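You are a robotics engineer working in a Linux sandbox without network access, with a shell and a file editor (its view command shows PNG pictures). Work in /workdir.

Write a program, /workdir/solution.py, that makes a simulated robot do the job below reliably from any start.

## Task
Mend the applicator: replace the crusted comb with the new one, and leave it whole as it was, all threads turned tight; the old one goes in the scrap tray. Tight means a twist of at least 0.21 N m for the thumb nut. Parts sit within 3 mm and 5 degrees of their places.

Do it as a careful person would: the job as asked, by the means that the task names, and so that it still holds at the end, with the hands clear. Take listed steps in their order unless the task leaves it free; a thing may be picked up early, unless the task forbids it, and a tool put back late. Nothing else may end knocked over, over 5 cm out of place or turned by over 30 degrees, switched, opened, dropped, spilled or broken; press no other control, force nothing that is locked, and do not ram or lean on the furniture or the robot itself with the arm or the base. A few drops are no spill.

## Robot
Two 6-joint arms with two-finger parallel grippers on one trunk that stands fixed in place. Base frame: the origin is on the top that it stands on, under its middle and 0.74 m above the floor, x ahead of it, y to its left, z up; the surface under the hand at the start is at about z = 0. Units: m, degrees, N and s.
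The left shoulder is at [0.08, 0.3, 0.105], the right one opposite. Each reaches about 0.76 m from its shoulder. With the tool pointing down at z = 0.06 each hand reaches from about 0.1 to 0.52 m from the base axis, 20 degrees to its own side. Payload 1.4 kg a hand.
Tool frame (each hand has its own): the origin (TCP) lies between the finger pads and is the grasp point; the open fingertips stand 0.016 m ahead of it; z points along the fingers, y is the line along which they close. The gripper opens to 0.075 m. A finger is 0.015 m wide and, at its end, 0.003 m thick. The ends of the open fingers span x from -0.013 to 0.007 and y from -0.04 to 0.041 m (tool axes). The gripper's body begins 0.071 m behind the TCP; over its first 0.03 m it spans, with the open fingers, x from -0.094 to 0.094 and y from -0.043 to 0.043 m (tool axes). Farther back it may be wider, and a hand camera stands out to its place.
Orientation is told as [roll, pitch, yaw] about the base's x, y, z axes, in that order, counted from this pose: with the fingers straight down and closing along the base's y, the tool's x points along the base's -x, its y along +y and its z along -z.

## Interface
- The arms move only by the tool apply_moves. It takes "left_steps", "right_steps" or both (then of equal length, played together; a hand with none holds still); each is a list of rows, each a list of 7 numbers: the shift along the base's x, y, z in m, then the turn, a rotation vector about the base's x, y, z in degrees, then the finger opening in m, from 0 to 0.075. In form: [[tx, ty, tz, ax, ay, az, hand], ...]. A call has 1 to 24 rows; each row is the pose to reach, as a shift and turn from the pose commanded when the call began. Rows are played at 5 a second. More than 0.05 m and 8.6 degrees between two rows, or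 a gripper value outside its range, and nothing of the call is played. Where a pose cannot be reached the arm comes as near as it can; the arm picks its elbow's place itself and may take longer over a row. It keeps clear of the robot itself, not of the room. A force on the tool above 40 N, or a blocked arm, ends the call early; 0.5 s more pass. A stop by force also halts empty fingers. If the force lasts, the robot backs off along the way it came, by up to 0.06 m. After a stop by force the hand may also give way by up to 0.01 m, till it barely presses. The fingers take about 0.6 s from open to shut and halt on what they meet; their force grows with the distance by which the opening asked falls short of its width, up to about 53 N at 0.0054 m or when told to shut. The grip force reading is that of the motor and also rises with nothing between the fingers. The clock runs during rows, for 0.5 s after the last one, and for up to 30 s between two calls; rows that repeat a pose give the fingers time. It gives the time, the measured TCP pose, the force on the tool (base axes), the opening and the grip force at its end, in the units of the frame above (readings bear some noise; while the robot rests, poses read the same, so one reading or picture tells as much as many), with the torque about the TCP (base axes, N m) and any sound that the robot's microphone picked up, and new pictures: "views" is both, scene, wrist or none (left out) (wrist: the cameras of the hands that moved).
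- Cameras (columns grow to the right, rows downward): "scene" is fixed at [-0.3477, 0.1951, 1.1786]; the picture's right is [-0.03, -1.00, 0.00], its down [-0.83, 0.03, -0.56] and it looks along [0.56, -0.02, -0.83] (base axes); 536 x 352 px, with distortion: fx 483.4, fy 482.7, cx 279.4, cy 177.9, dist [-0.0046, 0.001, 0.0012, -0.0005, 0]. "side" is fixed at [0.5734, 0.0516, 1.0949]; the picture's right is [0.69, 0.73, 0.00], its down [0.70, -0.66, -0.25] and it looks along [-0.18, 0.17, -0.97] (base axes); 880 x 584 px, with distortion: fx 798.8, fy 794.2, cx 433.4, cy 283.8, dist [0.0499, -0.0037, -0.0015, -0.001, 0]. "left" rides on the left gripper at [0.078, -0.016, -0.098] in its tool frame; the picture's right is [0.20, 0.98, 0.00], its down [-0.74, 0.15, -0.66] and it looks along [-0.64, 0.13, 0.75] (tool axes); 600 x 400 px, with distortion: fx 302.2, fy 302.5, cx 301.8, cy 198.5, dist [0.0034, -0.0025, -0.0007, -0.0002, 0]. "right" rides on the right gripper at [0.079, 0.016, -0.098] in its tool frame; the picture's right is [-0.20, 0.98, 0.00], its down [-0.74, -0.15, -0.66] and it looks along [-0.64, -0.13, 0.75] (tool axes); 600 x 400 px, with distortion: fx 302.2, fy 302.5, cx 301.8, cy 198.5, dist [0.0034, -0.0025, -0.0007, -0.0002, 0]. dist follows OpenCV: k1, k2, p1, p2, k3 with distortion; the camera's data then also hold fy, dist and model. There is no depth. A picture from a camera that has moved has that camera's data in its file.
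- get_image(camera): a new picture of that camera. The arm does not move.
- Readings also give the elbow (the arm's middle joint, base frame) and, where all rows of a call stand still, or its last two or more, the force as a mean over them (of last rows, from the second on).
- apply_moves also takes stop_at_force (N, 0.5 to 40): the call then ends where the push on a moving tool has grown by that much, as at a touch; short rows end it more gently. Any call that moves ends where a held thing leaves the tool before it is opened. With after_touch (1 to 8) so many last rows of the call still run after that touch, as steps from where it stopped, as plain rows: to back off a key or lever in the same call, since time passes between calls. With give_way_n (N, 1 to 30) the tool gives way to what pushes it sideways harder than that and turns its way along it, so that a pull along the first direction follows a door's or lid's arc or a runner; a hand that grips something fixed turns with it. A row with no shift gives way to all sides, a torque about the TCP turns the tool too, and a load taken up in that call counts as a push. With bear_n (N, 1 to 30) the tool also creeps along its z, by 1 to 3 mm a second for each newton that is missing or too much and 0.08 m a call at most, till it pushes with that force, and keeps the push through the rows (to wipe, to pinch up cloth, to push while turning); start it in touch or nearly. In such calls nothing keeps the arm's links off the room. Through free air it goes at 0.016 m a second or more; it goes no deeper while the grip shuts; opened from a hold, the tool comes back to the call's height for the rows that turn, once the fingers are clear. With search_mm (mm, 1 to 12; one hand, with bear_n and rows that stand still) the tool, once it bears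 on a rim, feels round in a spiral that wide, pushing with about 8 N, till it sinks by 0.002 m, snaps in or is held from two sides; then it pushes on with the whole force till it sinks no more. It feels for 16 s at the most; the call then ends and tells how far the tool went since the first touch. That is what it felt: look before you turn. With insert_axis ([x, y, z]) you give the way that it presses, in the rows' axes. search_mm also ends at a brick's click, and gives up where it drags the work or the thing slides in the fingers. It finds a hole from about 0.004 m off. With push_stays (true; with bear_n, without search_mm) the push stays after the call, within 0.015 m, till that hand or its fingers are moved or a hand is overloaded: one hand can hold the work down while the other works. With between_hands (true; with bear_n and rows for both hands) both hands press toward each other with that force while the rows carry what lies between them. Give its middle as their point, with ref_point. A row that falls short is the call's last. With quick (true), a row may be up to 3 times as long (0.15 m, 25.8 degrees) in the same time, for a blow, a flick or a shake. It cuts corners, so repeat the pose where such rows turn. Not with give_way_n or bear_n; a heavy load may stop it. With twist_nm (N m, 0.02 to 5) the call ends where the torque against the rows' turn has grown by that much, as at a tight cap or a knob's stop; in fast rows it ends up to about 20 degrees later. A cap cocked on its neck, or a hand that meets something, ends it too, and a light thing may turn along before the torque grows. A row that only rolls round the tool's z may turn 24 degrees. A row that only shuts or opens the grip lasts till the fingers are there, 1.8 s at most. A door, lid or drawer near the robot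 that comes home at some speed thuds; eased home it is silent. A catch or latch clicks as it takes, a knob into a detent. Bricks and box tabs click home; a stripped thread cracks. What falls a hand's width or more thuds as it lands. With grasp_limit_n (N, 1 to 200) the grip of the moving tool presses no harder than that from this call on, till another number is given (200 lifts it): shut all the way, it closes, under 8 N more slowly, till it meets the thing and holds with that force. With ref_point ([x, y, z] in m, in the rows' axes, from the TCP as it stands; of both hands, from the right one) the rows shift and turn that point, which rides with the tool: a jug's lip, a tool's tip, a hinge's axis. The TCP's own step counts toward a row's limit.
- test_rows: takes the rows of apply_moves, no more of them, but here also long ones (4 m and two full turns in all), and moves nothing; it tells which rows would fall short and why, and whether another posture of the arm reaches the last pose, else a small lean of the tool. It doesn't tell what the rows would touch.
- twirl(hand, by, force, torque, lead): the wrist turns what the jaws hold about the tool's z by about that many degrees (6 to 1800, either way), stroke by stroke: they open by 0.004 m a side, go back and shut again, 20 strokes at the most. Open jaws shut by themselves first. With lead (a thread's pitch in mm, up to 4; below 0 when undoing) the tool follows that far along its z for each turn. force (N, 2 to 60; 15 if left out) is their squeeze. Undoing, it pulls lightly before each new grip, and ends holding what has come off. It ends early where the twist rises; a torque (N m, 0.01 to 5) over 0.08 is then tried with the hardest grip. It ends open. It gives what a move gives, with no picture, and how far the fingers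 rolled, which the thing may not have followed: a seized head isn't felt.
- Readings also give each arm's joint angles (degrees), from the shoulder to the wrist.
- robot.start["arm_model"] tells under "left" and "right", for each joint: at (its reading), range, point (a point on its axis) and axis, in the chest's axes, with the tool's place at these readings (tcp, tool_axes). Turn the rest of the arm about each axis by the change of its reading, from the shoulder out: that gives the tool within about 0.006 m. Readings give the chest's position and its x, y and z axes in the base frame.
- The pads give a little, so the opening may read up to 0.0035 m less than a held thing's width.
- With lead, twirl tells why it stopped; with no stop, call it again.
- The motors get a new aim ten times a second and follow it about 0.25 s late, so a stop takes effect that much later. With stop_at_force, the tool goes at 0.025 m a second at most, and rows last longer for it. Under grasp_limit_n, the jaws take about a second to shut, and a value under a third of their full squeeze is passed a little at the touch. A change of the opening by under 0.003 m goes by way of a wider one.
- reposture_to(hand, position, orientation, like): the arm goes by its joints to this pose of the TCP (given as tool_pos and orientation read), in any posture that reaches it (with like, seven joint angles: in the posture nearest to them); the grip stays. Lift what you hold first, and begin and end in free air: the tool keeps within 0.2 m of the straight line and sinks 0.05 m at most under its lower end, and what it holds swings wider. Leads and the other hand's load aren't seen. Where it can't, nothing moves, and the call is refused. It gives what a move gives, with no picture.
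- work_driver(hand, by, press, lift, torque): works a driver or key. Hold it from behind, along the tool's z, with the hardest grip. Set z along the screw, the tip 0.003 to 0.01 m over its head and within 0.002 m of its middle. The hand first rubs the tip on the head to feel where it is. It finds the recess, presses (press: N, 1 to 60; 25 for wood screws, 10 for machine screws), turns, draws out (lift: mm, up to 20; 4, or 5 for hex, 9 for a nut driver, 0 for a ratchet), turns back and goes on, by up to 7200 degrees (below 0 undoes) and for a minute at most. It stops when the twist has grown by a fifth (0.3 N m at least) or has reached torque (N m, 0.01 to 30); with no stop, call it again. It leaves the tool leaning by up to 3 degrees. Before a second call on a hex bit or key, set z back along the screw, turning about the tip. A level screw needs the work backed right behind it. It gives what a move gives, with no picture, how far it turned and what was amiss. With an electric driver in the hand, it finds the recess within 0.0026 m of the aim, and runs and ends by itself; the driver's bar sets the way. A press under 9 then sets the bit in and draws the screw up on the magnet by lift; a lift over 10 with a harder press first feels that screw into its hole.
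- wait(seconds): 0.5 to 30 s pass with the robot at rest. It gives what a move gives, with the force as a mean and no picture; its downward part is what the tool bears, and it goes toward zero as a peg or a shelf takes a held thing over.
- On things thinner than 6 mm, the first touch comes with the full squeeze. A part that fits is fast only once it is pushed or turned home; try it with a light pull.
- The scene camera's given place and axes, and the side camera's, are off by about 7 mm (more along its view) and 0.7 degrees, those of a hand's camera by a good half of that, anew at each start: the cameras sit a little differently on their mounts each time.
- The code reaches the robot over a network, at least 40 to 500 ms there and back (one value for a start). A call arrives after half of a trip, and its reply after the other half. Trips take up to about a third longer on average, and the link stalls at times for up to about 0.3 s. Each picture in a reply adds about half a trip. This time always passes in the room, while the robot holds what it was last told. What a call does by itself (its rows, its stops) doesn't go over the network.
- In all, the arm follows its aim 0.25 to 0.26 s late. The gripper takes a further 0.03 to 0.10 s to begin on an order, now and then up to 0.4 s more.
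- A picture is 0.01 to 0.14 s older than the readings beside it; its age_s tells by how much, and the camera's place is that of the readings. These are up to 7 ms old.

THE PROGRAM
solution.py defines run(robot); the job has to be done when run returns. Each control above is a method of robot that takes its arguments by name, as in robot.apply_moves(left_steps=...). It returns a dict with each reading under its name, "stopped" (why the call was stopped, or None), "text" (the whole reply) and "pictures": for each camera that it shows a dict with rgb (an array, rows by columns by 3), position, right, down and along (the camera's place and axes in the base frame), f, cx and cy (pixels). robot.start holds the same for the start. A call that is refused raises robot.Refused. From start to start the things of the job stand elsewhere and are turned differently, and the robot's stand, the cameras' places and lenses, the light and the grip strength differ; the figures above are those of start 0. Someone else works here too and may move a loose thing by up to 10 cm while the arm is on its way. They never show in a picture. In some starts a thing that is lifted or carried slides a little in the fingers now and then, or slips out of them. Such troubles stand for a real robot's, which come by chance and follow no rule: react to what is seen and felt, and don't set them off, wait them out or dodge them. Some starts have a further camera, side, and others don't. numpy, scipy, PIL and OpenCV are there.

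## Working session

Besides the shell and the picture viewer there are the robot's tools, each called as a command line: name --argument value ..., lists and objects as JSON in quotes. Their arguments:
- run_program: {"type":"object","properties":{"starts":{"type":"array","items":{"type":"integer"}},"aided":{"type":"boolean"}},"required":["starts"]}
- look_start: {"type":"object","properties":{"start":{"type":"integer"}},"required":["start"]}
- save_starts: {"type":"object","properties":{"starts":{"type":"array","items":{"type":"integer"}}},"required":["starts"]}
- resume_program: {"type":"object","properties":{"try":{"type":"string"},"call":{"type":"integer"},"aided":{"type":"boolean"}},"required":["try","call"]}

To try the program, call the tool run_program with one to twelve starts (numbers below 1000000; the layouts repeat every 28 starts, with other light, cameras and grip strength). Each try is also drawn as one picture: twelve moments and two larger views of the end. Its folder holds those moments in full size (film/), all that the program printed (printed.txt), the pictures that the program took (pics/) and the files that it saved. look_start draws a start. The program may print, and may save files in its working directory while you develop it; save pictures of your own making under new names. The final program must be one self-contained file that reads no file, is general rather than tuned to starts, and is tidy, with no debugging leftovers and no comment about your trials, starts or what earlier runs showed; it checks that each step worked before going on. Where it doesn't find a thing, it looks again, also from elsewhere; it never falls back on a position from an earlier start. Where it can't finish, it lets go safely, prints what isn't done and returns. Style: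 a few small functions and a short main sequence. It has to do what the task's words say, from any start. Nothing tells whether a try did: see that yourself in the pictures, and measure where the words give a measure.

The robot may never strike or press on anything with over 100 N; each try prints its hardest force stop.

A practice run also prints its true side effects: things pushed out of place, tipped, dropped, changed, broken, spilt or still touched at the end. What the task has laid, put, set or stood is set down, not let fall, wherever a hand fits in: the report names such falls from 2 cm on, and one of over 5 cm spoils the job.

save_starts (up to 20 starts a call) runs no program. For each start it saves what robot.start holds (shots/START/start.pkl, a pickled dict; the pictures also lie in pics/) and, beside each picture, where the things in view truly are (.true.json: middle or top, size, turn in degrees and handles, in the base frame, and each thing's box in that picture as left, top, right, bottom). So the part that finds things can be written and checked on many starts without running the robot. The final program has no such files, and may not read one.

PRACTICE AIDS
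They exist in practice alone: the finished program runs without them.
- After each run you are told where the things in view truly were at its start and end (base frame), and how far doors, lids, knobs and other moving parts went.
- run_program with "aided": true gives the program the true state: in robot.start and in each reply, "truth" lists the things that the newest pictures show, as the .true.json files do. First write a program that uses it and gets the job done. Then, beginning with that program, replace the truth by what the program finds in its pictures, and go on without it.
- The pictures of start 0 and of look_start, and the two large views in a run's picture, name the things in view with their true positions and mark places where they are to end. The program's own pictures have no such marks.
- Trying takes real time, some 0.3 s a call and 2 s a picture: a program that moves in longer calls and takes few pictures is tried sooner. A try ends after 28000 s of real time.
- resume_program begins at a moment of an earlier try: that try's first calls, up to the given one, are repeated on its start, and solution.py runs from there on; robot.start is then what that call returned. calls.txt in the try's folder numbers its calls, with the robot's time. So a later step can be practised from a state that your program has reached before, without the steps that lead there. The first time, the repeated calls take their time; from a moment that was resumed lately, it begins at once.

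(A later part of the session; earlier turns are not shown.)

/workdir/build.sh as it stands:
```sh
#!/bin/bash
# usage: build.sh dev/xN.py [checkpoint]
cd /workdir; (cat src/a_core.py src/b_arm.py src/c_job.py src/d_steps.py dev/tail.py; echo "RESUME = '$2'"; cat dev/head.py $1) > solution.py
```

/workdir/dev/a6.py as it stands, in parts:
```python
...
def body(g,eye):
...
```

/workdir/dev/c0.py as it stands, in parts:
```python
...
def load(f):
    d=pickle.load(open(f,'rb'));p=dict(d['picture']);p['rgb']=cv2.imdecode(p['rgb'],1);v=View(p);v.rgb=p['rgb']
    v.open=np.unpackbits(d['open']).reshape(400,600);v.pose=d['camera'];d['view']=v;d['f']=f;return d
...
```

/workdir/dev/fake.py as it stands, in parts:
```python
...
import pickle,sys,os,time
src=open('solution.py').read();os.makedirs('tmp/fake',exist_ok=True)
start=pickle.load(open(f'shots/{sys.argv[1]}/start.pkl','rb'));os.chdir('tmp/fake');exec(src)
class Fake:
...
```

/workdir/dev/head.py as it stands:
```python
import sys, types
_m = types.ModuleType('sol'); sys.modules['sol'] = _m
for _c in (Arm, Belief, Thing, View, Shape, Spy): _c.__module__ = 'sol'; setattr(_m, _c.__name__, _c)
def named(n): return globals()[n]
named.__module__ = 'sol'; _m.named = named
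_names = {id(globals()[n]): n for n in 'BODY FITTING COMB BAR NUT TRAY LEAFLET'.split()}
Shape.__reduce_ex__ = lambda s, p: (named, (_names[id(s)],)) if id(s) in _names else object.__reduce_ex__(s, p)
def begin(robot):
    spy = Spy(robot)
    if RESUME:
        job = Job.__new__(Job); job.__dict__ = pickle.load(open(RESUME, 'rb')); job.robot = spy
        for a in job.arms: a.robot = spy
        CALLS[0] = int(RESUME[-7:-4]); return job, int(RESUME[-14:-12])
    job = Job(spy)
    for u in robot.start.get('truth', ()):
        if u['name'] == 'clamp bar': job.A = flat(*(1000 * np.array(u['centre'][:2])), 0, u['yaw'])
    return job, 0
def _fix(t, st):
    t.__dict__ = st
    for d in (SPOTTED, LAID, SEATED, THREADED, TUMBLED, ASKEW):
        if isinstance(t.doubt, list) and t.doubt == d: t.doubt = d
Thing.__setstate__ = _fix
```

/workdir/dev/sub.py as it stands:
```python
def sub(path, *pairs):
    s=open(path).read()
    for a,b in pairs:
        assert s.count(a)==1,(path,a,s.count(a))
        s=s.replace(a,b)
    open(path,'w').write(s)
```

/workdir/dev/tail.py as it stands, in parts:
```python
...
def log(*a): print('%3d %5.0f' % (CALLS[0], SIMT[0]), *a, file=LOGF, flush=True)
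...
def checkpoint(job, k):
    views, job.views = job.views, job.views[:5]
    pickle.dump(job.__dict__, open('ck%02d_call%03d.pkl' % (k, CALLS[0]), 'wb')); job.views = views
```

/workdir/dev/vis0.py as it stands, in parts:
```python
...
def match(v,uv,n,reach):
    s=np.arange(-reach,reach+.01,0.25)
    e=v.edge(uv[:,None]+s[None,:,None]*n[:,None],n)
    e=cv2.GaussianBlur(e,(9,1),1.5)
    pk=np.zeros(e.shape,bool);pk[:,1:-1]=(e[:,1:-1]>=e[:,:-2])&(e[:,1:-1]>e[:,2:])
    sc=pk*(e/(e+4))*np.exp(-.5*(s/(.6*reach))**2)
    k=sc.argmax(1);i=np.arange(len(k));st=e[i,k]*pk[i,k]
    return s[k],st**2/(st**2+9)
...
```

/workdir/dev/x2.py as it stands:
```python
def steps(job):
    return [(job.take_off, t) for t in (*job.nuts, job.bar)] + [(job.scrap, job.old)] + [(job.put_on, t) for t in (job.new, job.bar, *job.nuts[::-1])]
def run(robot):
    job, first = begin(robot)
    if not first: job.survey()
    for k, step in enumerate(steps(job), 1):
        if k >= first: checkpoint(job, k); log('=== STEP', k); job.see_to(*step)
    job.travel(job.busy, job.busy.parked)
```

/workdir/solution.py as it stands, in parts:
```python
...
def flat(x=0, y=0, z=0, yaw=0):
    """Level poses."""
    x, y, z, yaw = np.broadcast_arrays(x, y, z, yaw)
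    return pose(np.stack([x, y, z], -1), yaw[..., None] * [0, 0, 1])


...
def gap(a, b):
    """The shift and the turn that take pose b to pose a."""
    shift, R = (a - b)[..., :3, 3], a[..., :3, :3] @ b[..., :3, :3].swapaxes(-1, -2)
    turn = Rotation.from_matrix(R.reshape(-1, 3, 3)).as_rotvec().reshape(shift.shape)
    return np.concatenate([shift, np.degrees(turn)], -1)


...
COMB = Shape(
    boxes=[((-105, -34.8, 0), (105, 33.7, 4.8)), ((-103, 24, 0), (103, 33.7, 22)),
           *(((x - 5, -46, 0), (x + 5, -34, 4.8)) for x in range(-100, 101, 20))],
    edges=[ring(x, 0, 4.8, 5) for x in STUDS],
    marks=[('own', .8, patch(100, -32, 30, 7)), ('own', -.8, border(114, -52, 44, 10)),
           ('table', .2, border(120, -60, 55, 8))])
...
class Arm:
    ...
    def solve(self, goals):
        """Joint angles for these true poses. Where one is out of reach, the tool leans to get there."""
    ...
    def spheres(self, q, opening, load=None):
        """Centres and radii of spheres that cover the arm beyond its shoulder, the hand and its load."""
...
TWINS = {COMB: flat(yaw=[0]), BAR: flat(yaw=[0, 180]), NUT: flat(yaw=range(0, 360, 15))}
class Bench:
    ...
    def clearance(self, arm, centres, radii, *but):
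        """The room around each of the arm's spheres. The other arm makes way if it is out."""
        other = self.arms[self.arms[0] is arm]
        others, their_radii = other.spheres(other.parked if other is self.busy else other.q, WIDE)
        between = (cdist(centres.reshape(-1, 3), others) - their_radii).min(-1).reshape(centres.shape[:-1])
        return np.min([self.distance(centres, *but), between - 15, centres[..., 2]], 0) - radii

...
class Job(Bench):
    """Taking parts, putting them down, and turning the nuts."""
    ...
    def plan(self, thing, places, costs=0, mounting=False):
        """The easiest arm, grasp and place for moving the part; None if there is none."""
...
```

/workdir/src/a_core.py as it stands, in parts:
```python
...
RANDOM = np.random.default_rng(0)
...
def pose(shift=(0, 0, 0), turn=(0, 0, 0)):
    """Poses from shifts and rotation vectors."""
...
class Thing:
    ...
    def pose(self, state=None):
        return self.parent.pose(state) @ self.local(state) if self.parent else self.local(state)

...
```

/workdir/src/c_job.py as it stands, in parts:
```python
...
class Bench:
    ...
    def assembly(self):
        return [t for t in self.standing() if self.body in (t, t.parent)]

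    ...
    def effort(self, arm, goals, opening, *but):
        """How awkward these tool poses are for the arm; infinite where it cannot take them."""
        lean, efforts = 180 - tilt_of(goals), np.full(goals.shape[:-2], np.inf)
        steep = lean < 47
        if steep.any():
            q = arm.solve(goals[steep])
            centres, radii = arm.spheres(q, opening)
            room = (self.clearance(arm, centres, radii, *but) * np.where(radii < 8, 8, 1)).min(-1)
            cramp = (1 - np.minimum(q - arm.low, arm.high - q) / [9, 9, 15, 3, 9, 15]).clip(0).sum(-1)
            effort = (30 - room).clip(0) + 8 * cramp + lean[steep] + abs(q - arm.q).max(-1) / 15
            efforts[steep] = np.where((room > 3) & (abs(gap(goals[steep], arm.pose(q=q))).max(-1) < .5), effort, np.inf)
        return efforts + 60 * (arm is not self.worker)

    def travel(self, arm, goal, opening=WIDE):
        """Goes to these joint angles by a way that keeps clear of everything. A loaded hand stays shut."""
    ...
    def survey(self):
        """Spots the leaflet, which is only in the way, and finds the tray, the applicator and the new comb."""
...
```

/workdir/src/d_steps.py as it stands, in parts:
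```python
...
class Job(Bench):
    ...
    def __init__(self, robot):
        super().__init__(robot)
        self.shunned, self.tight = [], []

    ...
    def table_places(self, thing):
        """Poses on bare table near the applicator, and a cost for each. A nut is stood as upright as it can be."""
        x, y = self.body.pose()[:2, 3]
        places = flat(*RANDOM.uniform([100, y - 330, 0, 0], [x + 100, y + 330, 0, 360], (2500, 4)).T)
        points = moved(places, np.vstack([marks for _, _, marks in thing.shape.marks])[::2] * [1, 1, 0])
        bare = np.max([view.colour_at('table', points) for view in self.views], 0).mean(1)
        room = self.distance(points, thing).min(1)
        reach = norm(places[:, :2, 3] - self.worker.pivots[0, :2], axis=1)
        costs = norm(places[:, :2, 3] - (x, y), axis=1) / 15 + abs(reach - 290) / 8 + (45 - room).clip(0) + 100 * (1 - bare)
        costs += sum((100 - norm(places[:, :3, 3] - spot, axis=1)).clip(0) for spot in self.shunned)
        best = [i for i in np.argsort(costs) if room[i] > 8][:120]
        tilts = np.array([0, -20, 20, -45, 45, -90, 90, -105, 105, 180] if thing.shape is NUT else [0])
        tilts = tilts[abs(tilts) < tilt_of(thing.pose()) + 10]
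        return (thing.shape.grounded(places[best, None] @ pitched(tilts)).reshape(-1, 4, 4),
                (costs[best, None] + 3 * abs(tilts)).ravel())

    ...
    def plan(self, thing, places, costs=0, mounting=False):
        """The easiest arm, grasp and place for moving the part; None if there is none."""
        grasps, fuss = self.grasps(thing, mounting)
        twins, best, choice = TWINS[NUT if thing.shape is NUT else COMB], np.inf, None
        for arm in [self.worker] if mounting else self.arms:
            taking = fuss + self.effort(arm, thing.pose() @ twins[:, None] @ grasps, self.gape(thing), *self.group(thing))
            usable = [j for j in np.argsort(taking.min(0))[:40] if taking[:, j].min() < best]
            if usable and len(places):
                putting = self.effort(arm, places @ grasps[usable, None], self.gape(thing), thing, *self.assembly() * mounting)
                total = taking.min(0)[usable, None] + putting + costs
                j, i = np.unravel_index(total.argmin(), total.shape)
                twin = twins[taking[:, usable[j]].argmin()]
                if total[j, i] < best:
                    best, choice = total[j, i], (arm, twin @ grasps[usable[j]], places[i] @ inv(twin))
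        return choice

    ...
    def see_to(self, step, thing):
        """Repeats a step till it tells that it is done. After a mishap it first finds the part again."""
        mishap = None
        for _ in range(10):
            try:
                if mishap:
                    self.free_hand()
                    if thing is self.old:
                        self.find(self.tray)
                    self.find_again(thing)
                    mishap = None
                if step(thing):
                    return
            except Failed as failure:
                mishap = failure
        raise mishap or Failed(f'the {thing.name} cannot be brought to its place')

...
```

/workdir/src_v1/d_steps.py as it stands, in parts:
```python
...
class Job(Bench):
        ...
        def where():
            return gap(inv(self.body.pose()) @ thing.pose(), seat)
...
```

```bash
cd /workdir && python - <<'E'
exec(open('dev/sub.py').read())
sub('src/d_steps.py',("""        tilts = np.array([0, -20""","""        if thing in (self.bar, self.new):
            grasps, gape = self.grasps(thing, True)[0], self.gape(thing)
            later = self.effort(self.worker, self.body.pose() @ thing.seat @ grasps, gape, thing, *self.assembly())
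            costs[best] += (later + self.effort(self.worker, places[best, None] @ grasps, gape, thing)).min(1).clip(0, 300)
        tilts = np.array([0, -20"""))
E
./build.sh dev/x2.py; cat > dev/fakes.sh <<'E'
for s in "$@"; do python dev/fake.py $s 2>&1 | tail -1 | cut -c1-100 | tr '\n' ' '; echo "start $s: set_downs $(grep -c '> set_down' tmp/fake$s/log.txt) right $(grep -c '[0-9] r ' tmp/fake$s/log.txt) $(grep FAILED tmp/fake$s/log.txt | head -2 | tr '\n' ';')"; done
E
sed -i "s#os.makedirs('tmp/fake'#os.makedirs('tmp/fake'+sys.argv[1]#; s#os.chdir('tmp/fake')#os.chdir('tmp/fake'+sys.argv[1])#" dev/fake.py
export OMP_NUM_THREADS=1 OPENBLAS_NUM_THREADS=1; (bash dev/fakes.sh $(seq 0 13) > tmp/f1.txt &  bash dev/fakes.sh $(seq 14 27) > tmp/f2.txt; wait); cat tmp/f1.txt tmp/f2.txt
```

```text
12.756130456924438 start 0: set_downs 5 right 0 
13.744876623153687 start 1: set_downs 5 right 0 
13.709668159484863 start 2: set_downs 5 right 0 
11.456905364990234 start 3: set_downs 4 right 0 
11.963407278060913 start 4: set_downs 4 right 0 
13.095640420913696 start 5: set_downs 5 right 11 
11.893402338027954 start 6: set_downs 4 right 0 
11.081896781921387 start 7: set_downs 4 right 0 
10.23907732963562 start 8: set_downs 4 right 0 
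11.61940312385559 start 9: set_downs 4 right 0 
11.668933391571045 start 10: set_downs 4 right 0 
13.116836071014404 start 11: set_downs 5 right 0 
13.103356122970581 start 12: set_downs 5 right 0 
TypeError: find() got an unexpected keyword argument 'fallen' start 13: set_downs 4 right 0  88   204 !! FAILED reach_for there is no clear way for the arm; 88   204 !! FAILED put_on there is no clear way for the arm;
13.149265050888062 start 14: set_downs 5 right 0 
11.092735767364502 start 15: set_downs 4 right 0 
12.38405466079712 start 16: set_downs 4 right 0 
11.99172306060791 start 17: set_downs 4 right 0 
12.37900161743164 start 18: set_downs 4 right 0 
12.665603876113892 start 19: set_downs 4 right 0 
11.823037385940552 start 20: set_downs 4 right 0 
12.649140357971191 start 21: set_downs 5 right 11 
11.35612964630127 start 22: set_downs 4 right 0 
11.999621868133545 start 23: set_downs 4 right 0 
11.834670782089233 start 24: set_downs 5 right 0 
11.906839370727539 start 25: set_downs 5 right 0 
12.461675882339478 start 26: set_downs 5 right 11 
10.045688390731812 start 27: set_downs 4 right 0 
```

```bash
cd /workdir && cat > dev/c3.py <<'E'
import sys,glob,os
os.makedirs('tmp/x',exist_ok=True);src=open('solution.py').read();ck=os.path.abspath(glob.glob(sys.argv[1])[0]);os.chdir('tmp/x');exec(src)
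job=Job.__new__(Job);job.__dict__=pickle.load(open(ck,'rb'))
exec(sys.stdin.read())
E
python dev/c3.py 'tmp/fake13/ck05*' <<'E'
t=job.new
arm,g,p=job.plan(t,job.body.pose()@t.seat@TWINS[COMB],mounting=True)
for z in (0,50):
    G=flat(z=z)@t.pose()@g;q=arm.solve(G);c,r=arm.spheres(q,24);print(q,gap(G,arm.pose(q=q)),job.clearance(arm,c,r).round())
print(arm.q,arm.low,arm.high)
qs=np.linspace(arm.q,q,25);c,r=arm.spheres(qs,75);k=job.clearance(arm,c,r);print(k.min(-1).round(),k.argmin(-1))
E
```

```text
[75.5 61.1 35.3 83.5 90.   5.5] [ 0. -0.  0.  0.  0. -0.] [ 74.  57.  74. 102.  21.   5.  51.  80.  33.  70.  77.  58.  70.  77.   6.   6.   6.   6.  11.  11.  11.  26.   3.   4.   5.   5.  10.  11.  11.  26.]
[75.5 56.3 32.4 87.  90.   5.5] [ 0.  -0.1  0.1  4.2  1.  -0. ] [71. 57. 70. 94. 35. -2. 34. 78. 21. 39. 66. 62. 76. 99. 37. 38. 45. 47. 58. 60. 61. 77. 37. 38. 45. 47. 58. 59. 60. 76.]
[-34.6  -1.4  94.6  86.8  90.  -42.1] [-145.  -85.   22.  -87.    5. -112.] [170. 115. 165.  87. 175. 112.]
[71. 71. 71. 71. 70. 69. 68. 68. 67. 67. 66. 65. 64. 62. 60. 58. 57. 57. 57. 57. 59. 58. 45. 34. -2.] [0 0 0 0 0 0 0 0 0 0 0 0 0 0 0 0 0 0 0 0 0 5 5 5 5]
```

```bash
cd /workdir && python - <<'E'
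exec(open('dev/sub.py').read())
sub('src/c_job.py',("room = (self.clearance(arm, centres, radii, *but) * np.where(radii < 8, 8, 1)).min(-1)",
"room = (self.clearance(arm, centres, radii + 12 * (radii > 40), *but) * np.where(radii < 8, 8, 1)).min(-1)"))
sub('src/d_steps.py',("self.shunned, self.tight = [], []","self.shunned, self.tight, self.mishaps = [], [], 0"),
("""        twins, best, choice = TWINS""","""        fuss = fuss + RANDOM.uniform(0, 8 * self.mishaps, len(fuss))
        twins, best, choice = TWINS"""),
("        mishap = None\n        for _","        mishap, self.mishaps = None, 0\n        for _"),
("                mishap = failure\n","                mishap, self.mishaps = failure, self.mishaps + 1\n"))
E
./build.sh dev/x2.py; export OMP_NUM_THREADS=1 OPENBLAS_NUM_THREADS=1; (bash dev/fakes.sh $(seq 0 13) > tmp/f1.txt &  bash dev/fakes.sh $(seq 14 27) > tmp/f2.txt; wait); cat tmp/f1.txt tmp/f2.txt | grep -v "set_downs 4 right 0 $" | cut -d' ' -f2-
```

```text
start 0: set_downs 5 right 0 
start 1: set_downs 5 right 0 
start 2: set_downs 5 right 0 
start 5: set_downs 5 right 11 
start 11: set_downs 5 right 0 
start 12: set_downs 5 right 0 
start 13: set_downs 5 right 0 
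start 14: set_downs 5 right 0 
start 19: set_downs 5 right 0 
start 21: set_downs 5 right 11 
start 24: set_downs 5 right 0 
start 25: set_downs 5 right 0 
start 26: set_downs 5 right 0 
```

run_program --starts '[2,5,6,7,11,13,14,20]' --aided true

```text
start 2: the program crashed; ended at 881 s after 558 calls; force stops 0; side effects: comb clamp is still touched; picture: runs/017_start2/film.png
truly, at the start (base frame, m): new comb middle [0.321, -0.213, 0.011], turned 116.0 degrees; clamp bar middle [0.32, 0.2, 0.066], turned -90.0 degrees; thumb nut middle [0.32, 0.27, 0.081], turned -90.0 degrees; thumb nut middle [0.32, 0.13, 0.081], turned -90.0 degrees; crusted comb middle [0.314, 0.2, 0.066], turned -90.0 degrees; comb scrap top [0.305, 0.52, 0.004], turned -90.0 degrees; applicator leaflet middle [0.625, 0.254, 0.133], turned -90.0 degrees; scrap tray middle [0.305, 0.52, 0.015], turned -90.0 degrees; duct tape middle [0.67, -0.3, 0.024], turned -90.0 degrees
truly, at the end (base frame, m): new comb middle [0.314, 0.2, 0.066], turned -89.0 degrees; clamp bar middle [0.32, 0.201, 0.082], turned -90.0 degrees; thumb nut middle [0.2, 0.037, 0.009], turned -108.0 degrees; thumb nut middle [0.163, 0.124, 0.009], turned -9.0 degrees; crusted comb middle [0.314, 0.525, 0.015], turned -90.0 degrees; duct tape middle [0.67, -0.3, 0.024], turned -90.0 degrees; applicator leaflet middle [0.625, 0.254, 0.133], turned -90.0 degrees; scrap tray middle [0.305, 0.52, 0.015], turned -90.0 degrees
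Traceback (most recent call last):
  File "solution.py", line 1260, in run
    if k >= first: checkpoint(job, k); log('=== STEP', k); job.see_to(*step)
                                                           ~~~~~~~~~~^^^^^^^
  File "solution.py", line 1105, in see_to
    raise mishap or Failed(f'the {thing.name} cannot be brought to its place')
  File "solution.py", line 1101, in see_to
    if step(thing):
       ~~~~^^^^^^^
  File "solution.py", line 1156, in <lambda>
    old = getattr(cls, name); setattr(cls, name, lambda *a, **k: f(old, *a, **k))
                                                                 ~^^^^^^^^^^^^^^
  File "solution.py", line 1195, in f
    try: return old(s, *a, **k)
                ~~~^^^^^^^^^^^^
  File "solution.py", line 1138, in put_on
    self.lower_on_studs(arm, seat)
    ~~~~~~~~~~~~~~~~~~~^^^^^^^^^^^
  File "solution.py", line 1156, in <lambda>
    old = getattr(cls, name); setattr(cls, name, lambda *a, **k: f(old, *a, **k))
                                                                 ~^^^^^^^^^^^^^^
  File "solution.py", line 1195, in f
    try: return old(s, *a, **k)
                ~~~^^^^^^^^^^^^
  File "solution.py", line 971, in lower_on_studs
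    if press(x, y, STUD_TOP - 9, 2) < STUD_TOP - 2.5 and press(x, y, seat[2, 3] - 5, 4) < seat[2, 3] + 2.3:
       ~~~~~^^^^^^^^^^^^^^^^^^^^^^^
  File "solution.py", line 963, in press
    self.look(arm, self.body)
    ~~~~~~~~~^^^^^^^^^^^^^^^^
  File "solution.py", line 1156, in <lambda>
    old = getattr(cls, name); setattr(cls, name, lambda *a, **k: f(old, *a, **k))
                                                                 ~^^^^^^^^^^^^^^
  File "solution.py", line 1210, in _
    try: return old(s, arm, thing)
                ~~~^^^^^^^^^^^^^^^
  File "solution.py", line 685, in look
    raise Failed(f'the {thing.name} is not where it was')
<run_path>.Failed: the applicator is not where it was

start 5: the program crashed; ended at 525 s after 317 calls; force stops 0; side effects: none; picture: runs/017_start5/film.png
truly, at the start (base frame, m): new comb middle [0.24, -0.178, 0.011], turned -149.0 degrees; clamp bar middle [0.32, 0.2, 0.066], turned -90.0 degrees; thumb nut middle [0.32, 0.27, 0.081], turned -90.0 degrees; thumb nut middle [0.32, 0.13, 0.081], turned -90.0 degrees; crusted comb middle [0.314, 0.2, 0.066], turned -90.0 degrees; comb scrap top [0.305, 0.52, 0.004], turned -90.0 degrees; applicator leaflet middle [0.594, 0.14, 0.133], turned -98.0 degrees; scrap tray middle [0.305, 0.52, 0.015], turned -90.0 degrees; duct tape middle [0.67, -0.3, 0.024], turned -90.0 degrees
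truly, at the end (base frame, m): new comb middle [0.192, 0.309, 0.011], turned -77.0 degrees; clamp bar middle [0.219, -0.051, 0.006], turned -166.0 degrees; thumb nut middle [0.201, 0.039, 0.009], turned -70.0 degrees; thumb nut middle [0.162, 0.127, 0.009], turned -9.0 degrees; crusted comb middle [0.311, 0.527, 0.015], turned -90.0 degrees; scrap tray middle [0.305, 0.52, 0.015], turned -90.0 degrees
                         ~^^^^^^^^^^^^^^
  File "solution.py", line 1201, in g
    def g(old, s, *a, **k): r = old(s, *a, **k); log('   ' + name.upper(), f(s, r, *a)); return r
                                ~~~^^^^^^^^^^^^
  File "solution.py", line 1156, in <lambda>
    old = getattr(cls, name); setattr(cls, name, lambda *a, **k: f(old, *a, **k))
                                                                 ~^^^^^^^^^^^^^^
  File "solution.py", line 1195, in f
    try: return old(s, *a, **k)
                ~~~^^^^^^^^^^^^
  File "solution.py", line 1066, in find_again
    self.find(thing.put(None, former, TUMBLED), fallen=True)
    ~~~~~~~~~^^^^^^^^^^^^^^^^^^^^^^^^^^^^^^^^^^^^^^^^^^^^^^^
  File "solution.py", line 1156, in <lambda>
    old = getattr(cls, name); setattr(cls, name, lambda *a, **k: f(old, *a, **k))
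                                                                 ~^^^^^^^^^^^^^^
  File "solution.py", line 1195, in f
    try: return old(s, *a, **k)
                ~~~^^^^^^^^^^^^
  File "solution.py", line 798, in find
    if thing.rest is not None and self.recognise(thing, fallen):
                                  ~~~~~~~~~~~~~~^^^^^^^^^^^^^^^
  File "solution.py", line 1156, in <lambda>
    old = getattr(cls, name); setattr(cls, name, lambda *a, **k: f(old, *a, **k))
                                                                 ~^^^^^^^^^^^^^^
  File "solution.py", line 1195, in f
    try: return old(s, *a, **k)
                ~~~^^^^^^^^^^^^
  File "solution.py", line 786, in recognise
    self.travel(arm, q)
    ~~~~~~~~~~~^^^^^^^^
  File "solution.py", line 658, in travel
    arm.follow(paths[pick], 20 if arm.held else 30, opening)
    ~~~~~~~~~~^^^^^^^^^^^^^^^^^^^^^^^^^^^^^^^^^^^^^^^^^^^^^^
  File "solution.py", line 542, in follow
    self.play(aims[1 + np.searchsorted(rows, ends).clip(None, len(rows) - 1)], opening)
    ~~~~~~~~~^^^^^^^^^^^^^^^^^^^^^^^^^^^^^^^^^^^^^^^^^^^^^^^^^^^^^^^^^^^^^^^^^^^^^^^^^^
  File "solution.py", line 1156, in <lambda>
    old = getattr(cls, name); setattr(cls, name, lambda *a, **k: f(old, *a, **k))
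                                                                 ~^^^^^^^^^^^^^^
  File "solution.py", line 1176, in _
    if err: raise err
            ^^^^^^^^^
  File "solution.py", line 1167, in _
    try: old(s, aims, *a, **k)
         ~~~^^^^^^^^^^^^^^^^^^
  File "solution.py", line 532, in play
    raise Failed(self.reply['stopped'] or 'the arm fell short')
<run_path>.Failed: the arm fell short

start 6: the program crashed; ended at 831 s after 500 calls; force stops 0; side effects: comb clamp is still touched; picture: runs/017_start6/film.png
truly, at the start (base frame, m): new comb middle [0.186, -0.055, 0.011], turned 131.0 degrees; clamp bar middle [0.32, 0.2, 0.066], turned -90.0 degrees; thumb nut middle [0.32, 0.27, 0.081], turned -90.0 degrees; thumb nut middle [0.32, 0.13, 0.081], turned -90.0 degrees; crusted comb middle [0.314, 0.2, 0.066], turned -90.0 degrees; comb scrap top [0.305, 0.52, 0.004], turned -90.0 degrees; applicator leaflet middle [0.602, 0.14, 0.133], turned -108.0 degrees; scrap tray middle [0.305, 0.52, 0.015], turned -90.0 degrees; duct tape middle [0.67, -0.3, 0.024], turned -90.0 degrees
truly, at the end (base frame, m): new comb middle [0.314, 0.199, 0.066], turned -90.0 degrees; clamp bar middle [0.321, 0.198, 0.1], turned -90.0 degrees; thumb nut middle [0.176, 0.135, 0.009], turned -51.0 degrees; thumb nut middle [0.294, -0.007, 0.009], turned 8.0 degrees; crusted comb middle [0.307, 0.526, 0.015], turned 90.0 degrees; applicator leaflet middle [0.602, 0.14, 0.133], turned -108.0 degrees; duct tape middle [0.67, -0.3, 0.024], turned -90.0 degrees; scrap tray middle [0.305, 0.52, 0.015], turned -90.0 degrees
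Traceback (most recent call last):
  File "solution.py", line 1260, in run
    if k >= first: checkpoint(job, k); log('=== STEP', k); job.see_to(*step)
                                                           ~~~~~~~~~~^^^^^^^
  File "solution.py", line 1105, in see_to
    raise mishap or Failed(f'the {thing.name} cannot be brought to its place')
  File "solution.py", line 1101, in see_to
    if step(thing):
       ~~~~^^^^^^^
  File "solution.py", line 1156, in <lambda>
    old = getattr(cls, name); setattr(cls, name, lambda *a, **k: f(old, *a, **k))
                                                                 ~^^^^^^^^^^^^^^
  File "solution.py", line 1195, in f
    try: return old(s, *a, **k)
                ~~~^^^^^^^^^^^^
  File "solution.py", line 1138, in put_on
    self.lower_on_studs(arm, seat)
    ~~~~~~~~~~~~~~~~~~~^^^^^^^^^^^
  File "solution.py", line 1156, in <lambda>
    old = getattr(cls, name); setattr(cls, name, lambda *a, **k: f(old, *a, **k))
                                                                 ~^^^^^^^^^^^^^^
  File "solution.py", line 1195, in f
    try: return old(s, *a, **k)
                ~~~^^^^^^^^^^^^
  File "solution.py", line 968, in lower_on_studs
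    self.look(arm, self.body)
    ~~~~~~~~~^^^^^^^^^^^^^^^^
  File "solution.py", line 1156, in <lambda>
    old = getattr(cls, name); setattr(cls, name, lambda *a, **k: f(old, *a, **k))
                                                                 ~^^^^^^^^^^^^^^
  File "solution.py", line 1210, in _
    try: return old(s, arm, thing)
                ~~~^^^^^^^^^^^^^^^
  File "solution.py", line 685, in look
    raise Failed(f'the {thing.name} is not where it was')
<run_path>.Failed: the applicator is not where it was

start 7: the program crashed; ended at 467 s after 121 calls; force stops 0; side effects: none; picture: runs/017_start7/film.png
truly, at the start (base frame, m): new comb middle [0.227, -0.117, 0.011], turned 150.0 degrees; clamp bar middle [0.32, 0.2, 0.066], turned -90.0 degrees; thumb nut middle [0.32, 0.27, 0.081], turned -90.0 degrees; thumb nut middle [0.32, 0.13, 0.081], turned -90.0 degrees; crusted comb middle [0.314, 0.2, 0.066], turned -90.0 degrees; comb scrap top [0.305, 0.52, 0.004], turned -90.0 degrees; scrap tray middle [0.305, 0.52, 0.015], turned -90.0 degrees; applicator leaflet middle [0.61, 0.104, 0.133], turned -83.0 degrees; duct tape middle [0.67, -0.3, 0.024], turned -90.0 degrees
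truly, at the end (base frame, m): new comb middle [0.227, -0.117, 0.011], turned 150.0 degrees; clamp bar middle [0.32, 0.2, 0.066], turned -90.0 degrees; thumb nut middle [0.467, 0.212, 0.009], turned 73.0 degrees; thumb nut middle [0.32, 0.13, 0.081], turned -90.0 degrees; crusted comb middle [0.314, 0.2, 0.066], turned -90.0 degrees; comb scrap top [0.305, 0.52, 0.004], turned -90.0 degrees; applicator leaflet middle [0.61, 0.104, 0.133], turned -83.0 degrees; duct tape middle [0.67, -0.3, 0.024], turned -90.0 degrees; scrap tray middle [0.305, 0.52, 0.015], turned -90.0 degrees
Traceback (most recent call last):
  File "solution.py", line 1260, in run
    if k >= first: checkpoint(job, k); log('=== STEP', k); job.see_to(*step)
                                                           ~~~~~~~~~~^^^^^^^
  File "solution.py", line 1105, in see_to
    raise mishap or Failed(f'the {thing.name} cannot be brought to its place')
  File "solution.py", line 1101, in see_to
    if step(thing):
       ~~~~^^^^^^^
  File "solution.py", line 1156, in <lambda>
    old = getattr(cls, name); setattr(cls, name, lambda *a, **k: f(old, *a, **k))
                                                                 ~^^^^^^^^^^^^^^
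  File "solution.py", line 1195, in f
    try: return old(s, *a, **k)
                ~~~^^^^^^^^^^^^
  File "solution.py", line 1115, in take_off
    self.carry(thing)
    ~~~~~~~~~~^^^^^^^
  File "solution.py", line 948, in carry
    raise Failed(f'no hand can get at the {thing.name}')
<run_path>.Failed: no hand can get at the first nut

start 11: the program crashed; ended at 709 s after 367 calls; force stops 0; side effects: none; picture: runs/017_start11/film.png
truly, at the start (base frame, m): new comb middle [0.211, -0.128, 0.011], turned 156.0 degrees; clamp bar middle [0.27, 0.15, 0.066], turned -90.0 degrees; thumb nut middle [0.27, 0.22, 0.081], turned -90.0 degrees; thumb nut middle [0.27, 0.08, 0.081], turned -90.0 degrees; crusted comb middle [0.264, 0.15, 0.066], turned -90.0 degrees; comb scrap top [0.255, 0.47, 0.004], turned -90.0 degrees; applicator leaflet middle [0.568, 0.163, 0.133], turned -89.0 degrees; duct tape middle [0.62, -0.35, 0.024], turned -90.0 degrees; scrap tray middle [0.255, 0.47, 0.015], turned -90.0 degrees; work gloves middle [0.609, 0.598, 0.013], turned -98.0 degrees
truly, at the end (base frame, m): new comb middle [0.254, -0.086, 0.011], turned -178.0 degrees; clamp bar middle [0.368, 0.28, 0.006], turned 94.0 degrees; thumb nut middle [0.158, 0.04, 0.009], turned 166.0 degrees; thumb nut middle [0.103, 0.129, 0.009], turned -76.0 degrees; crusted comb middle [0.249, 0.483, 0.015], turned 90.0 degrees; duct tape middle [0.62, -0.35, 0.024], turned -90.0 degrees; applicator leaflet middle [0.568, 0.163, 0.133], turned -89.0 degrees
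Traceback (most recent call last):
  File "solution.py", line 1260, in run
    if k >= first: checkpoint(job, k); log('=== STEP', k); job.see_to(*step)
                                                           ~~~~~~~~~~^^^^^^^
  File "solution.py", line 1105, in see_to
    raise mishap or Failed(f'the {thing.name} cannot be brought to its place')
<run_path>.Failed: the new comb cannot be brought to its place

start 13: the program crashed; ended at 739 s after 375 calls; force stops 0; side effects: comb new is still touched; picture: runs/017_start13/film.png
truly, at the start (base frame, m): new comb middle [0.21, -0.151, 0.011], turned 110.0 degrees; clamp bar middle [0.32, 0.2, 0.066], turned -90.0 degrees; thumb nut middle [0.32, 0.27, 0.081], turned -90.0 degrees; thumb nut middle [0.32, 0.13, 0.081], turned -90.0 degrees; crusted comb middle [0.314, 0.2, 0.066], turned -90.0 degrees; comb scrap top [0.305, 0.52, 0.004], turned -90.0 degrees; applicator leaflet middle [0.578, 0.103, 0.133], turned -107.0 degrees; scrap tray middle [0.305, 0.52, 0.015], turned -90.0 degrees; duct tape middle [0.67, -0.3, 0.024], turned -90.0 degrees
truly, at the end (base frame, m): new comb middle [0.312, 0.199, 0.104], turned -90.0 degrees; clamp bar middle [0.134, 0.462, 0.006], turned 107.0 degrees; thumb nut middle [0.205, 0.042, 0.009], turned -97.0 degrees; thumb nut middle [0.211, 0.161, 0.009], turned -12.0 degrees; crusted comb middle [0.306, 0.524, 0.015], turned 90.0 degrees; comb scrap top [0.305, 0.52, 0.004], turned -90.0 degrees; applicator leaflet middle [0.578, 0.103, 0.133], turned -107.0 degrees; duct tape middle [0.67, -0.3, 0.024], turned -90.0 degrees; scrap tray middle [0.305, 0.52, 0.015], turned -90.0 degrees
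Traceback (most recent call last):
  File "solution.py", line 1260, in run
    if k >= first: checkpoint(job, k); log('=== STEP', k); job.see_to(*step)
                                                           ~~~~~~~~~~^^^^^^^
  File "solution.py", line 1105, in see_to
    raise mishap or Failed(f'the {thing.name} cannot be brought to its place')
  File "solution.py", line 1101, in see_to
    if step(thing):
       ~~~~^^^^^^^
  File "solution.py", line 1156, in <lambda>
    old = getattr(cls, name); setattr(cls, name, lambda *a, **k: f(old, *a, **k))
                                                                 ~^^^^^^^^^^^^^^
  File "solution.py", line 1195, in f
    try: return old(s, *a, **k)
                ~~~^^^^^^^^^^^^
  File "solution.py", line 1138, in put_on
    self.lower_on_studs(arm, seat)
    ~~~~~~~~~~~~~~~~~~~^^^^^^^^^^^
  File "solution.py", line 1156, in <lambda>
    old = getattr(cls, name); setattr(cls, name, lambda *a, **k: f(old, *a, **k))
                                                                 ~^^^^^^^^^^^^^^
  File "solution.py", line 1195, in f
    try: return old(s, *a, **k)
                ~~~^^^^^^^^^^^^
  File "solution.py", line 968, in lower_on_studs
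    self.look(arm, self.body)
    ~~~~~~~~~^^^^^^^^^^^^^^^^
  File "solution.py", line 1156, in <lambda>
    old = getattr(cls, name); setattr(cls, name, lambda *a, **k: f(old, *a, **k))
                                                                 ~^^^^^^^^^^^^^^
  File "solution.py", line 1210, in _
    try: return old(s, arm, thing)
                ~~~^^^^^^^^^^^^^^^
  File "solution.py", line 685, in look
    raise Failed(f'the {thing.name} is not where it was')
<run_path>.Failed: the applicator is not where it was

start 14: the program crashed; ended at 914 s after 475 calls; force stops 0; side effects: comb clamp is still touched; picture: runs/017_start14/film.png
truly, at the start (base frame, m): new comb middle [0.103, -0.112, 0.011], turned 61.0 degrees; clamp bar middle [0.332, 0.092, 0.066], turned -135.0 degrees; thumb nut middle [0.382, 0.141, 0.081], turned -135.0 degrees; thumb nut middle [0.283, 0.042, 0.081], turned -135.0 degrees; crusted comb middle [0.328, 0.096, 0.066], turned -135.0 degrees; comb scrap top [0.548, 0.329, 0.004], turned -135.0 degrees; scrap tray middle [0.548, 0.329, 0.015], turned -135.0 degrees; applicator leaflet middle [0.544, -0.083, 0.133], turned -141.0 degrees; duct tape middle [0.226, -0.509, 0.024], turned -135.0 degrees
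truly, at the end (base frame, m): new comb middle [0.327, 0.096, 0.066], turned -135.0 degrees; clamp bar middle [0.332, 0.093, 0.081], turned -135.0 degrees; thumb nut middle [0.296, 0.224, 0.009], turned -30.0 degrees; thumb nut middle [0.222, 0.155, 0.009], turned -4.0 degrees; crusted comb middle [0.548, 0.329, 0.015], turned 44.0 degrees; comb scrap top [0.548, 0.329, 0.004], turned -135.0 degrees; applicator leaflet middle [0.544, -0.083, 0.133], turned -141.0 degrees; duct tape middle [0.226, -0.509, 0.024], turned -135.0 degrees; scrap tray middle [0.548, 0.329, 0.015], turned -135.0 degrees
Traceback (most recent call last):
  File "solution.py", line 1260, in run
    if k >= first: checkpoint(job, k); log('=== STEP', k); job.see_to(*step)
                                                           ~~~~~~~~~~^^^^^^^
  File "solution.py", line 1105, in see_to
    raise mishap or Failed(f'the {thing.name} cannot be brought to its place')
  File "solution.py", line 1101, in see_to
    if step(thing):
       ~~~~^^^^^^^
  File "solution.py", line 1156, in <lambda>
    old = getattr(cls, name); setattr(cls, name, lambda *a, **k: f(old, *a, **k))
                                                                 ~^^^^^^^^^^^^^^
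  File "solution.py", line 1195, in f
    try: return old(s, *a, **k)
                ~~~^^^^^^^^^^^^
  File "solution.py", line 1138, in put_on
    self.lower_on_studs(arm, seat)
    ~~~~~~~~~~~~~~~~~~~^^^^^^^^^^^
  File "solution.py", line 1156, in <lambda>
    old = getattr(cls, name); setattr(cls, name, lambda *a, **k: f(old, *a, **k))
                                                                 ~^^^^^^^^^^^^^^
  File "solution.py", line 1195, in f
    try: return old(s, *a, **k)
                ~~~^^^^^^^^^^^^
  File "solution.py", line 971, in lower_on_studs
    if press(x, y, STUD_TOP - 9, 2) < STUD_TOP - 2.5 and press(x, y, seat[2, 3] - 5, 4) < seat[2, 3] + 2.3:
       ~~~~~^^^^^^^^^^^^^^^^^^^^^^^
  File "solution.py", line 963, in press
    self.look(arm, self.body)
    ~~~~~~~~~^^^^^^^^^^^^^^^^
  File "solution.py", line 1156, in <lambda>
    old = getattr(cls, name); setattr(cls, name, lambda *a, **k: f(old, *a, **k))
                                                                 ~^^^^^^^^^^^^^^
  File "solution.py", line 1210, in _
    try: return old(s, arm, thing)
                ~~~^^^^^^^^^^^^^^^
  File "solution.py", line 685, in look
    raise Failed(f'the {thing.name} is not where it was')
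<run_path>.Failed: the applicator is not where it was

start 20: the program crashed; ended at 852 s after 453 calls; force stops 0; side effects: none; picture: runs/017_start20/film.png
truly, at the start (base frame, m): new comb middle [0.197, -0.042, 0.011], turned 59.0 degrees; clamp bar middle [0.27, 0.25, 0.066], turned -90.0 degrees; thumb nut middle [0.27, 0.32, 0.081], turned -90.0 degrees; thumb nut middle [0.27, 0.18, 0.081], turned -90.0 degrees; crusted comb middle [0.264, 0.25, 0.066], turned -90.0 degrees; comb scrap top [0.255, 0.57, 0.004], turned -90.0 degrees; applicator leaflet middle [0.484, 0.273, 0.133], turned -88.0 degrees; duct tape middle [0.62, -0.25, 0.024], turned -90.0 degrees; scrap tray middle [0.255, 0.57, 0.015], turned -90.0 degrees
truly, at the end (base frame, m): new comb middle [0.265, 0.25, 0.066], turned -90.0 degrees; clamp bar middle [0.127, 0.441, 0.006], turned -43.0 degrees; thumb nut middle [0.139, 0.094, 0.009], turned -93.0 degrees; thumb nut middle [0.112, 0.559, 0.009], turned 78.0 degrees; crusted comb middle [0.26, 0.571, 0.015], turned -89.0 degrees; comb scrap top [0.255, 0.57, 0.004], turned -90.0 degrees; applicator leaflet middle [0.484, 0.273, 0.133], turned -88.0 degrees; duct tape middle [0.62, -0.25, 0.024], turned -90.0 degrees; scrap tray middle [0.255, 0.57, 0.015], turned -90.0 degrees
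Traceback (most recent call last):
  File "solution.py", line 1260, in run
    if k >= first: checkpoint(job, k); log('=== STEP', k); job.see_to(*step)
                                                           ~~~~~~~~~~^^^^^^^
  File "solution.py", line 1105, in see_to
    raise mishap or Failed(f'the {thing.name} cannot be brought to its place')
<run_path>.Failed: the new comb cannot be brought to its place
```

```bash
cd /workdir && cat > dev/x2.py <<'E'
def steps(job):
    return [(job.take_off, t) for t in (*job.nuts, job.bar)] + [(job.scrap, job.old)] + [(job.put_on, t) for t in (job.new, job.bar, *job.nuts[::-1])]
def main(job, first):
    if not first: job.survey()
    for k, step in enumerate(steps(job), 1):
        if k >= first: checkpoint(job, k); log('=== STEP', k); job.see_to(*step)
    job.travel(job.busy, job.busy.parked)
E
cat >> dev/head.py <<'E'
def run(robot):
    import traceback
    try: main(*begin(robot))
    except Exception as e: log(traceback.format_exc()); print('FAIL', repr(e)[:150])
E
cat > dev/sum.py <<'E'
import sys,re,glob,collections,numpy as np
for f in sorted(glob.glob(f'runs/{sys.argv[1]}_start*/log.txt'),key=lambda s:int(re.search(r'start(\d+)',s)[1])):
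    L=open(f).read().split('\n');out=[];last=None;sh=collections.defaultdict(list);pk=0
    for l in L:
        if '=== STEP' in l: out.append('|%s'%l.split()[-1])
        m=re.match(r' *(\d+) +\d+ !! FAILED (\w+) (.*)',l)
        if m and (m[1],m[3])!=last: last=(m[1],m[3]);out.append(f'{m[1]}:{m[2][:8]}:'+re.sub(r'the | is not|stopped in row.*?: |; the comm.*','',m[3])[:26])
        m=re.search(r'TWIST (.*)',l)
        if m: out.append('tw'+m[1])
        if 'slide<lower_on_studs' in l and 'settle' not in l: out.append('p')
        m=re.search(r"SHARE(?:_OF)? \('(.*?)', .*?([\d.]+)\)*$",l)
        if m: sh[m[1][-4:]].append(float(m[2]))
    print(f.split('/')[1],' '.join(out)[:int(sys.argv[2]) if sys.argv[2:] else 400].replace('p p','pp'),'\n    shares',' '.join('%s %.2f/%.2f'%(k,min(v),np.median(v)) for k,v in sh.items()))
E
python dev/sum.py 017 330
```

```text
017_start2 |1 |2 |3 |4 |5 pp pp pp pp p 196:lower_on:new comb does not go on st p |6 258:lower_on:applicator where it was 291:lower_on:applicator where it was p 324:lower_on:applicator where it was 358:lower_on:applicator where it was p 394:lower_on:applicator where it was 427:lower_on:applicator where it was 458:lower_on:applicator wh 
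    shares  nut 0.56/0.68 able 0.91/1.00  bar 0.59/0.79 comb 0.54/0.65 red 1.00/1.00 tray 0.87/0.87 ator 0.00/0.49
017_start5 |1 |2 |3 |4 |5 143:set_down:new comb did not come down 148:set_down:new comb did not come down 202:lower_on:applicator where it was 237:lower_on:applicator where it was 245:set_down:new comb where it was 269:lower_on:applicator where it was 282:recognis:arm fell short 305:lower_on:applicator where it was 317:recognis:arm fell sh 
    shares  nut 0.59/0.66 able 1.00/1.00  bar 0.51/0.57 comb 0.43/0.80 red 1.00/1.00 tray 0.85/0.85 ator 0.00/0.65
017_start6 |1 |2 |3 |4 |5 pp |6 188:lower_on:applicator where it was 223:lower_on:applicator where it was 256:lower_on:applicator where it was 293:lower_on:applicator where it was 329:lower_on:applicator where it was 363:lower_on:applicator where it was 398:lower_on:applicator where it was 431:lower_on:applicator where it was 466:lower_on 
    shares  nut 0.53/0.71 able 1.00/1.00  bar 0.53/0.72 comb 0.67/0.77 red 1.00/1.00 tray 0.83/0.83 ator 0.00/0.48
017_start7 |1 45:set_down:held thing left tool 54:take_off:no hand can get at first n 62:take_off:no hand can get at first n 71:take_off:no hand can get at first n 80:take_off:no hand can get at first n 88:take_off:no hand can get at first n 96:take_off:no hand can get at first n 105:take_off:no hand can get at first n 113:take_off:no hand 
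    shares  nut 0.60/0.61
017_start11 |1 |2 |3 |4 |5 163:lower_on:applicator where it was 197:lower_on:applicator where it was 232:lower_on:applicator where it was 264:lower_on:applicator where it was 296:lower_on:applicator where it was 301:set_down:new comb did not come down 334:lower_on:applicator where it was 342:set_down:new comb where it was 
    shares  nut 0.55/0.67 able 1.00/1.00  bar 0.59/0.62 comb 0.67/0.80 red 1.00/1.00 tray 0.84/0.84 ator 0.00/0.29
017_start13 |1 |2 |3 |4 |5 170:lower_on:applicator where it was 203:lower_on:applicator where it was 233:lower_on:applicator where it was 263:lower_on:applicator where it was 268:set_down:new comb did not come down 300:lower_on:applicator where it was 339:lower_on:applicator where it was 347:set_down:new comb where it was 375:lower_on:appli 
    shares  nut 0.52/0.67 able 1.00/1.00  bar 0.59/0.66 comb 0.62/0.76 red 1.00/1.00 tray 0.84/0.84 ator 0.00/0.64
017_start14 |1 |2 |3 |4 |5 p |6 p 193:lower_on:applicator where it was p 226:lower_on:applicator where it was p 259:lower_on:applicator where it was p 295:lower_on:applicator where it was p 329:lower_on:applicator where it was p 362:lower_on:applicator where it was p 395:lower_on:applicator where it was 415:reach_fo:clamp bar where it was p 
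    shares  nut 0.61/0.69 able 0.95/1.00  bar 0.44/0.78 comb 0.66/0.78 red 1.00/1.00 tray 0.89/0.89 ator 0.00/0.53
017_start20 |1 |2 |3 |4 |5 140:lower_on:applicator where it was 173:lower_on:applicator where it was 208:lower_on:applicator where it was 244:lower_on:applicator where it was 277:lower_on:applicator where it was 312:lower_on:applicator where it was 347:lower_on:applicator where it was 381:lower_on:applicator where it was 414:lower_on:applic 
    shares  nut 0.59/0.62 able 0.97/1.00  bar 0.62/0.68 comb 0.62/0.80 red 1.00/1.00 tray 0.87/0.87 ator 0.43/0.69
```

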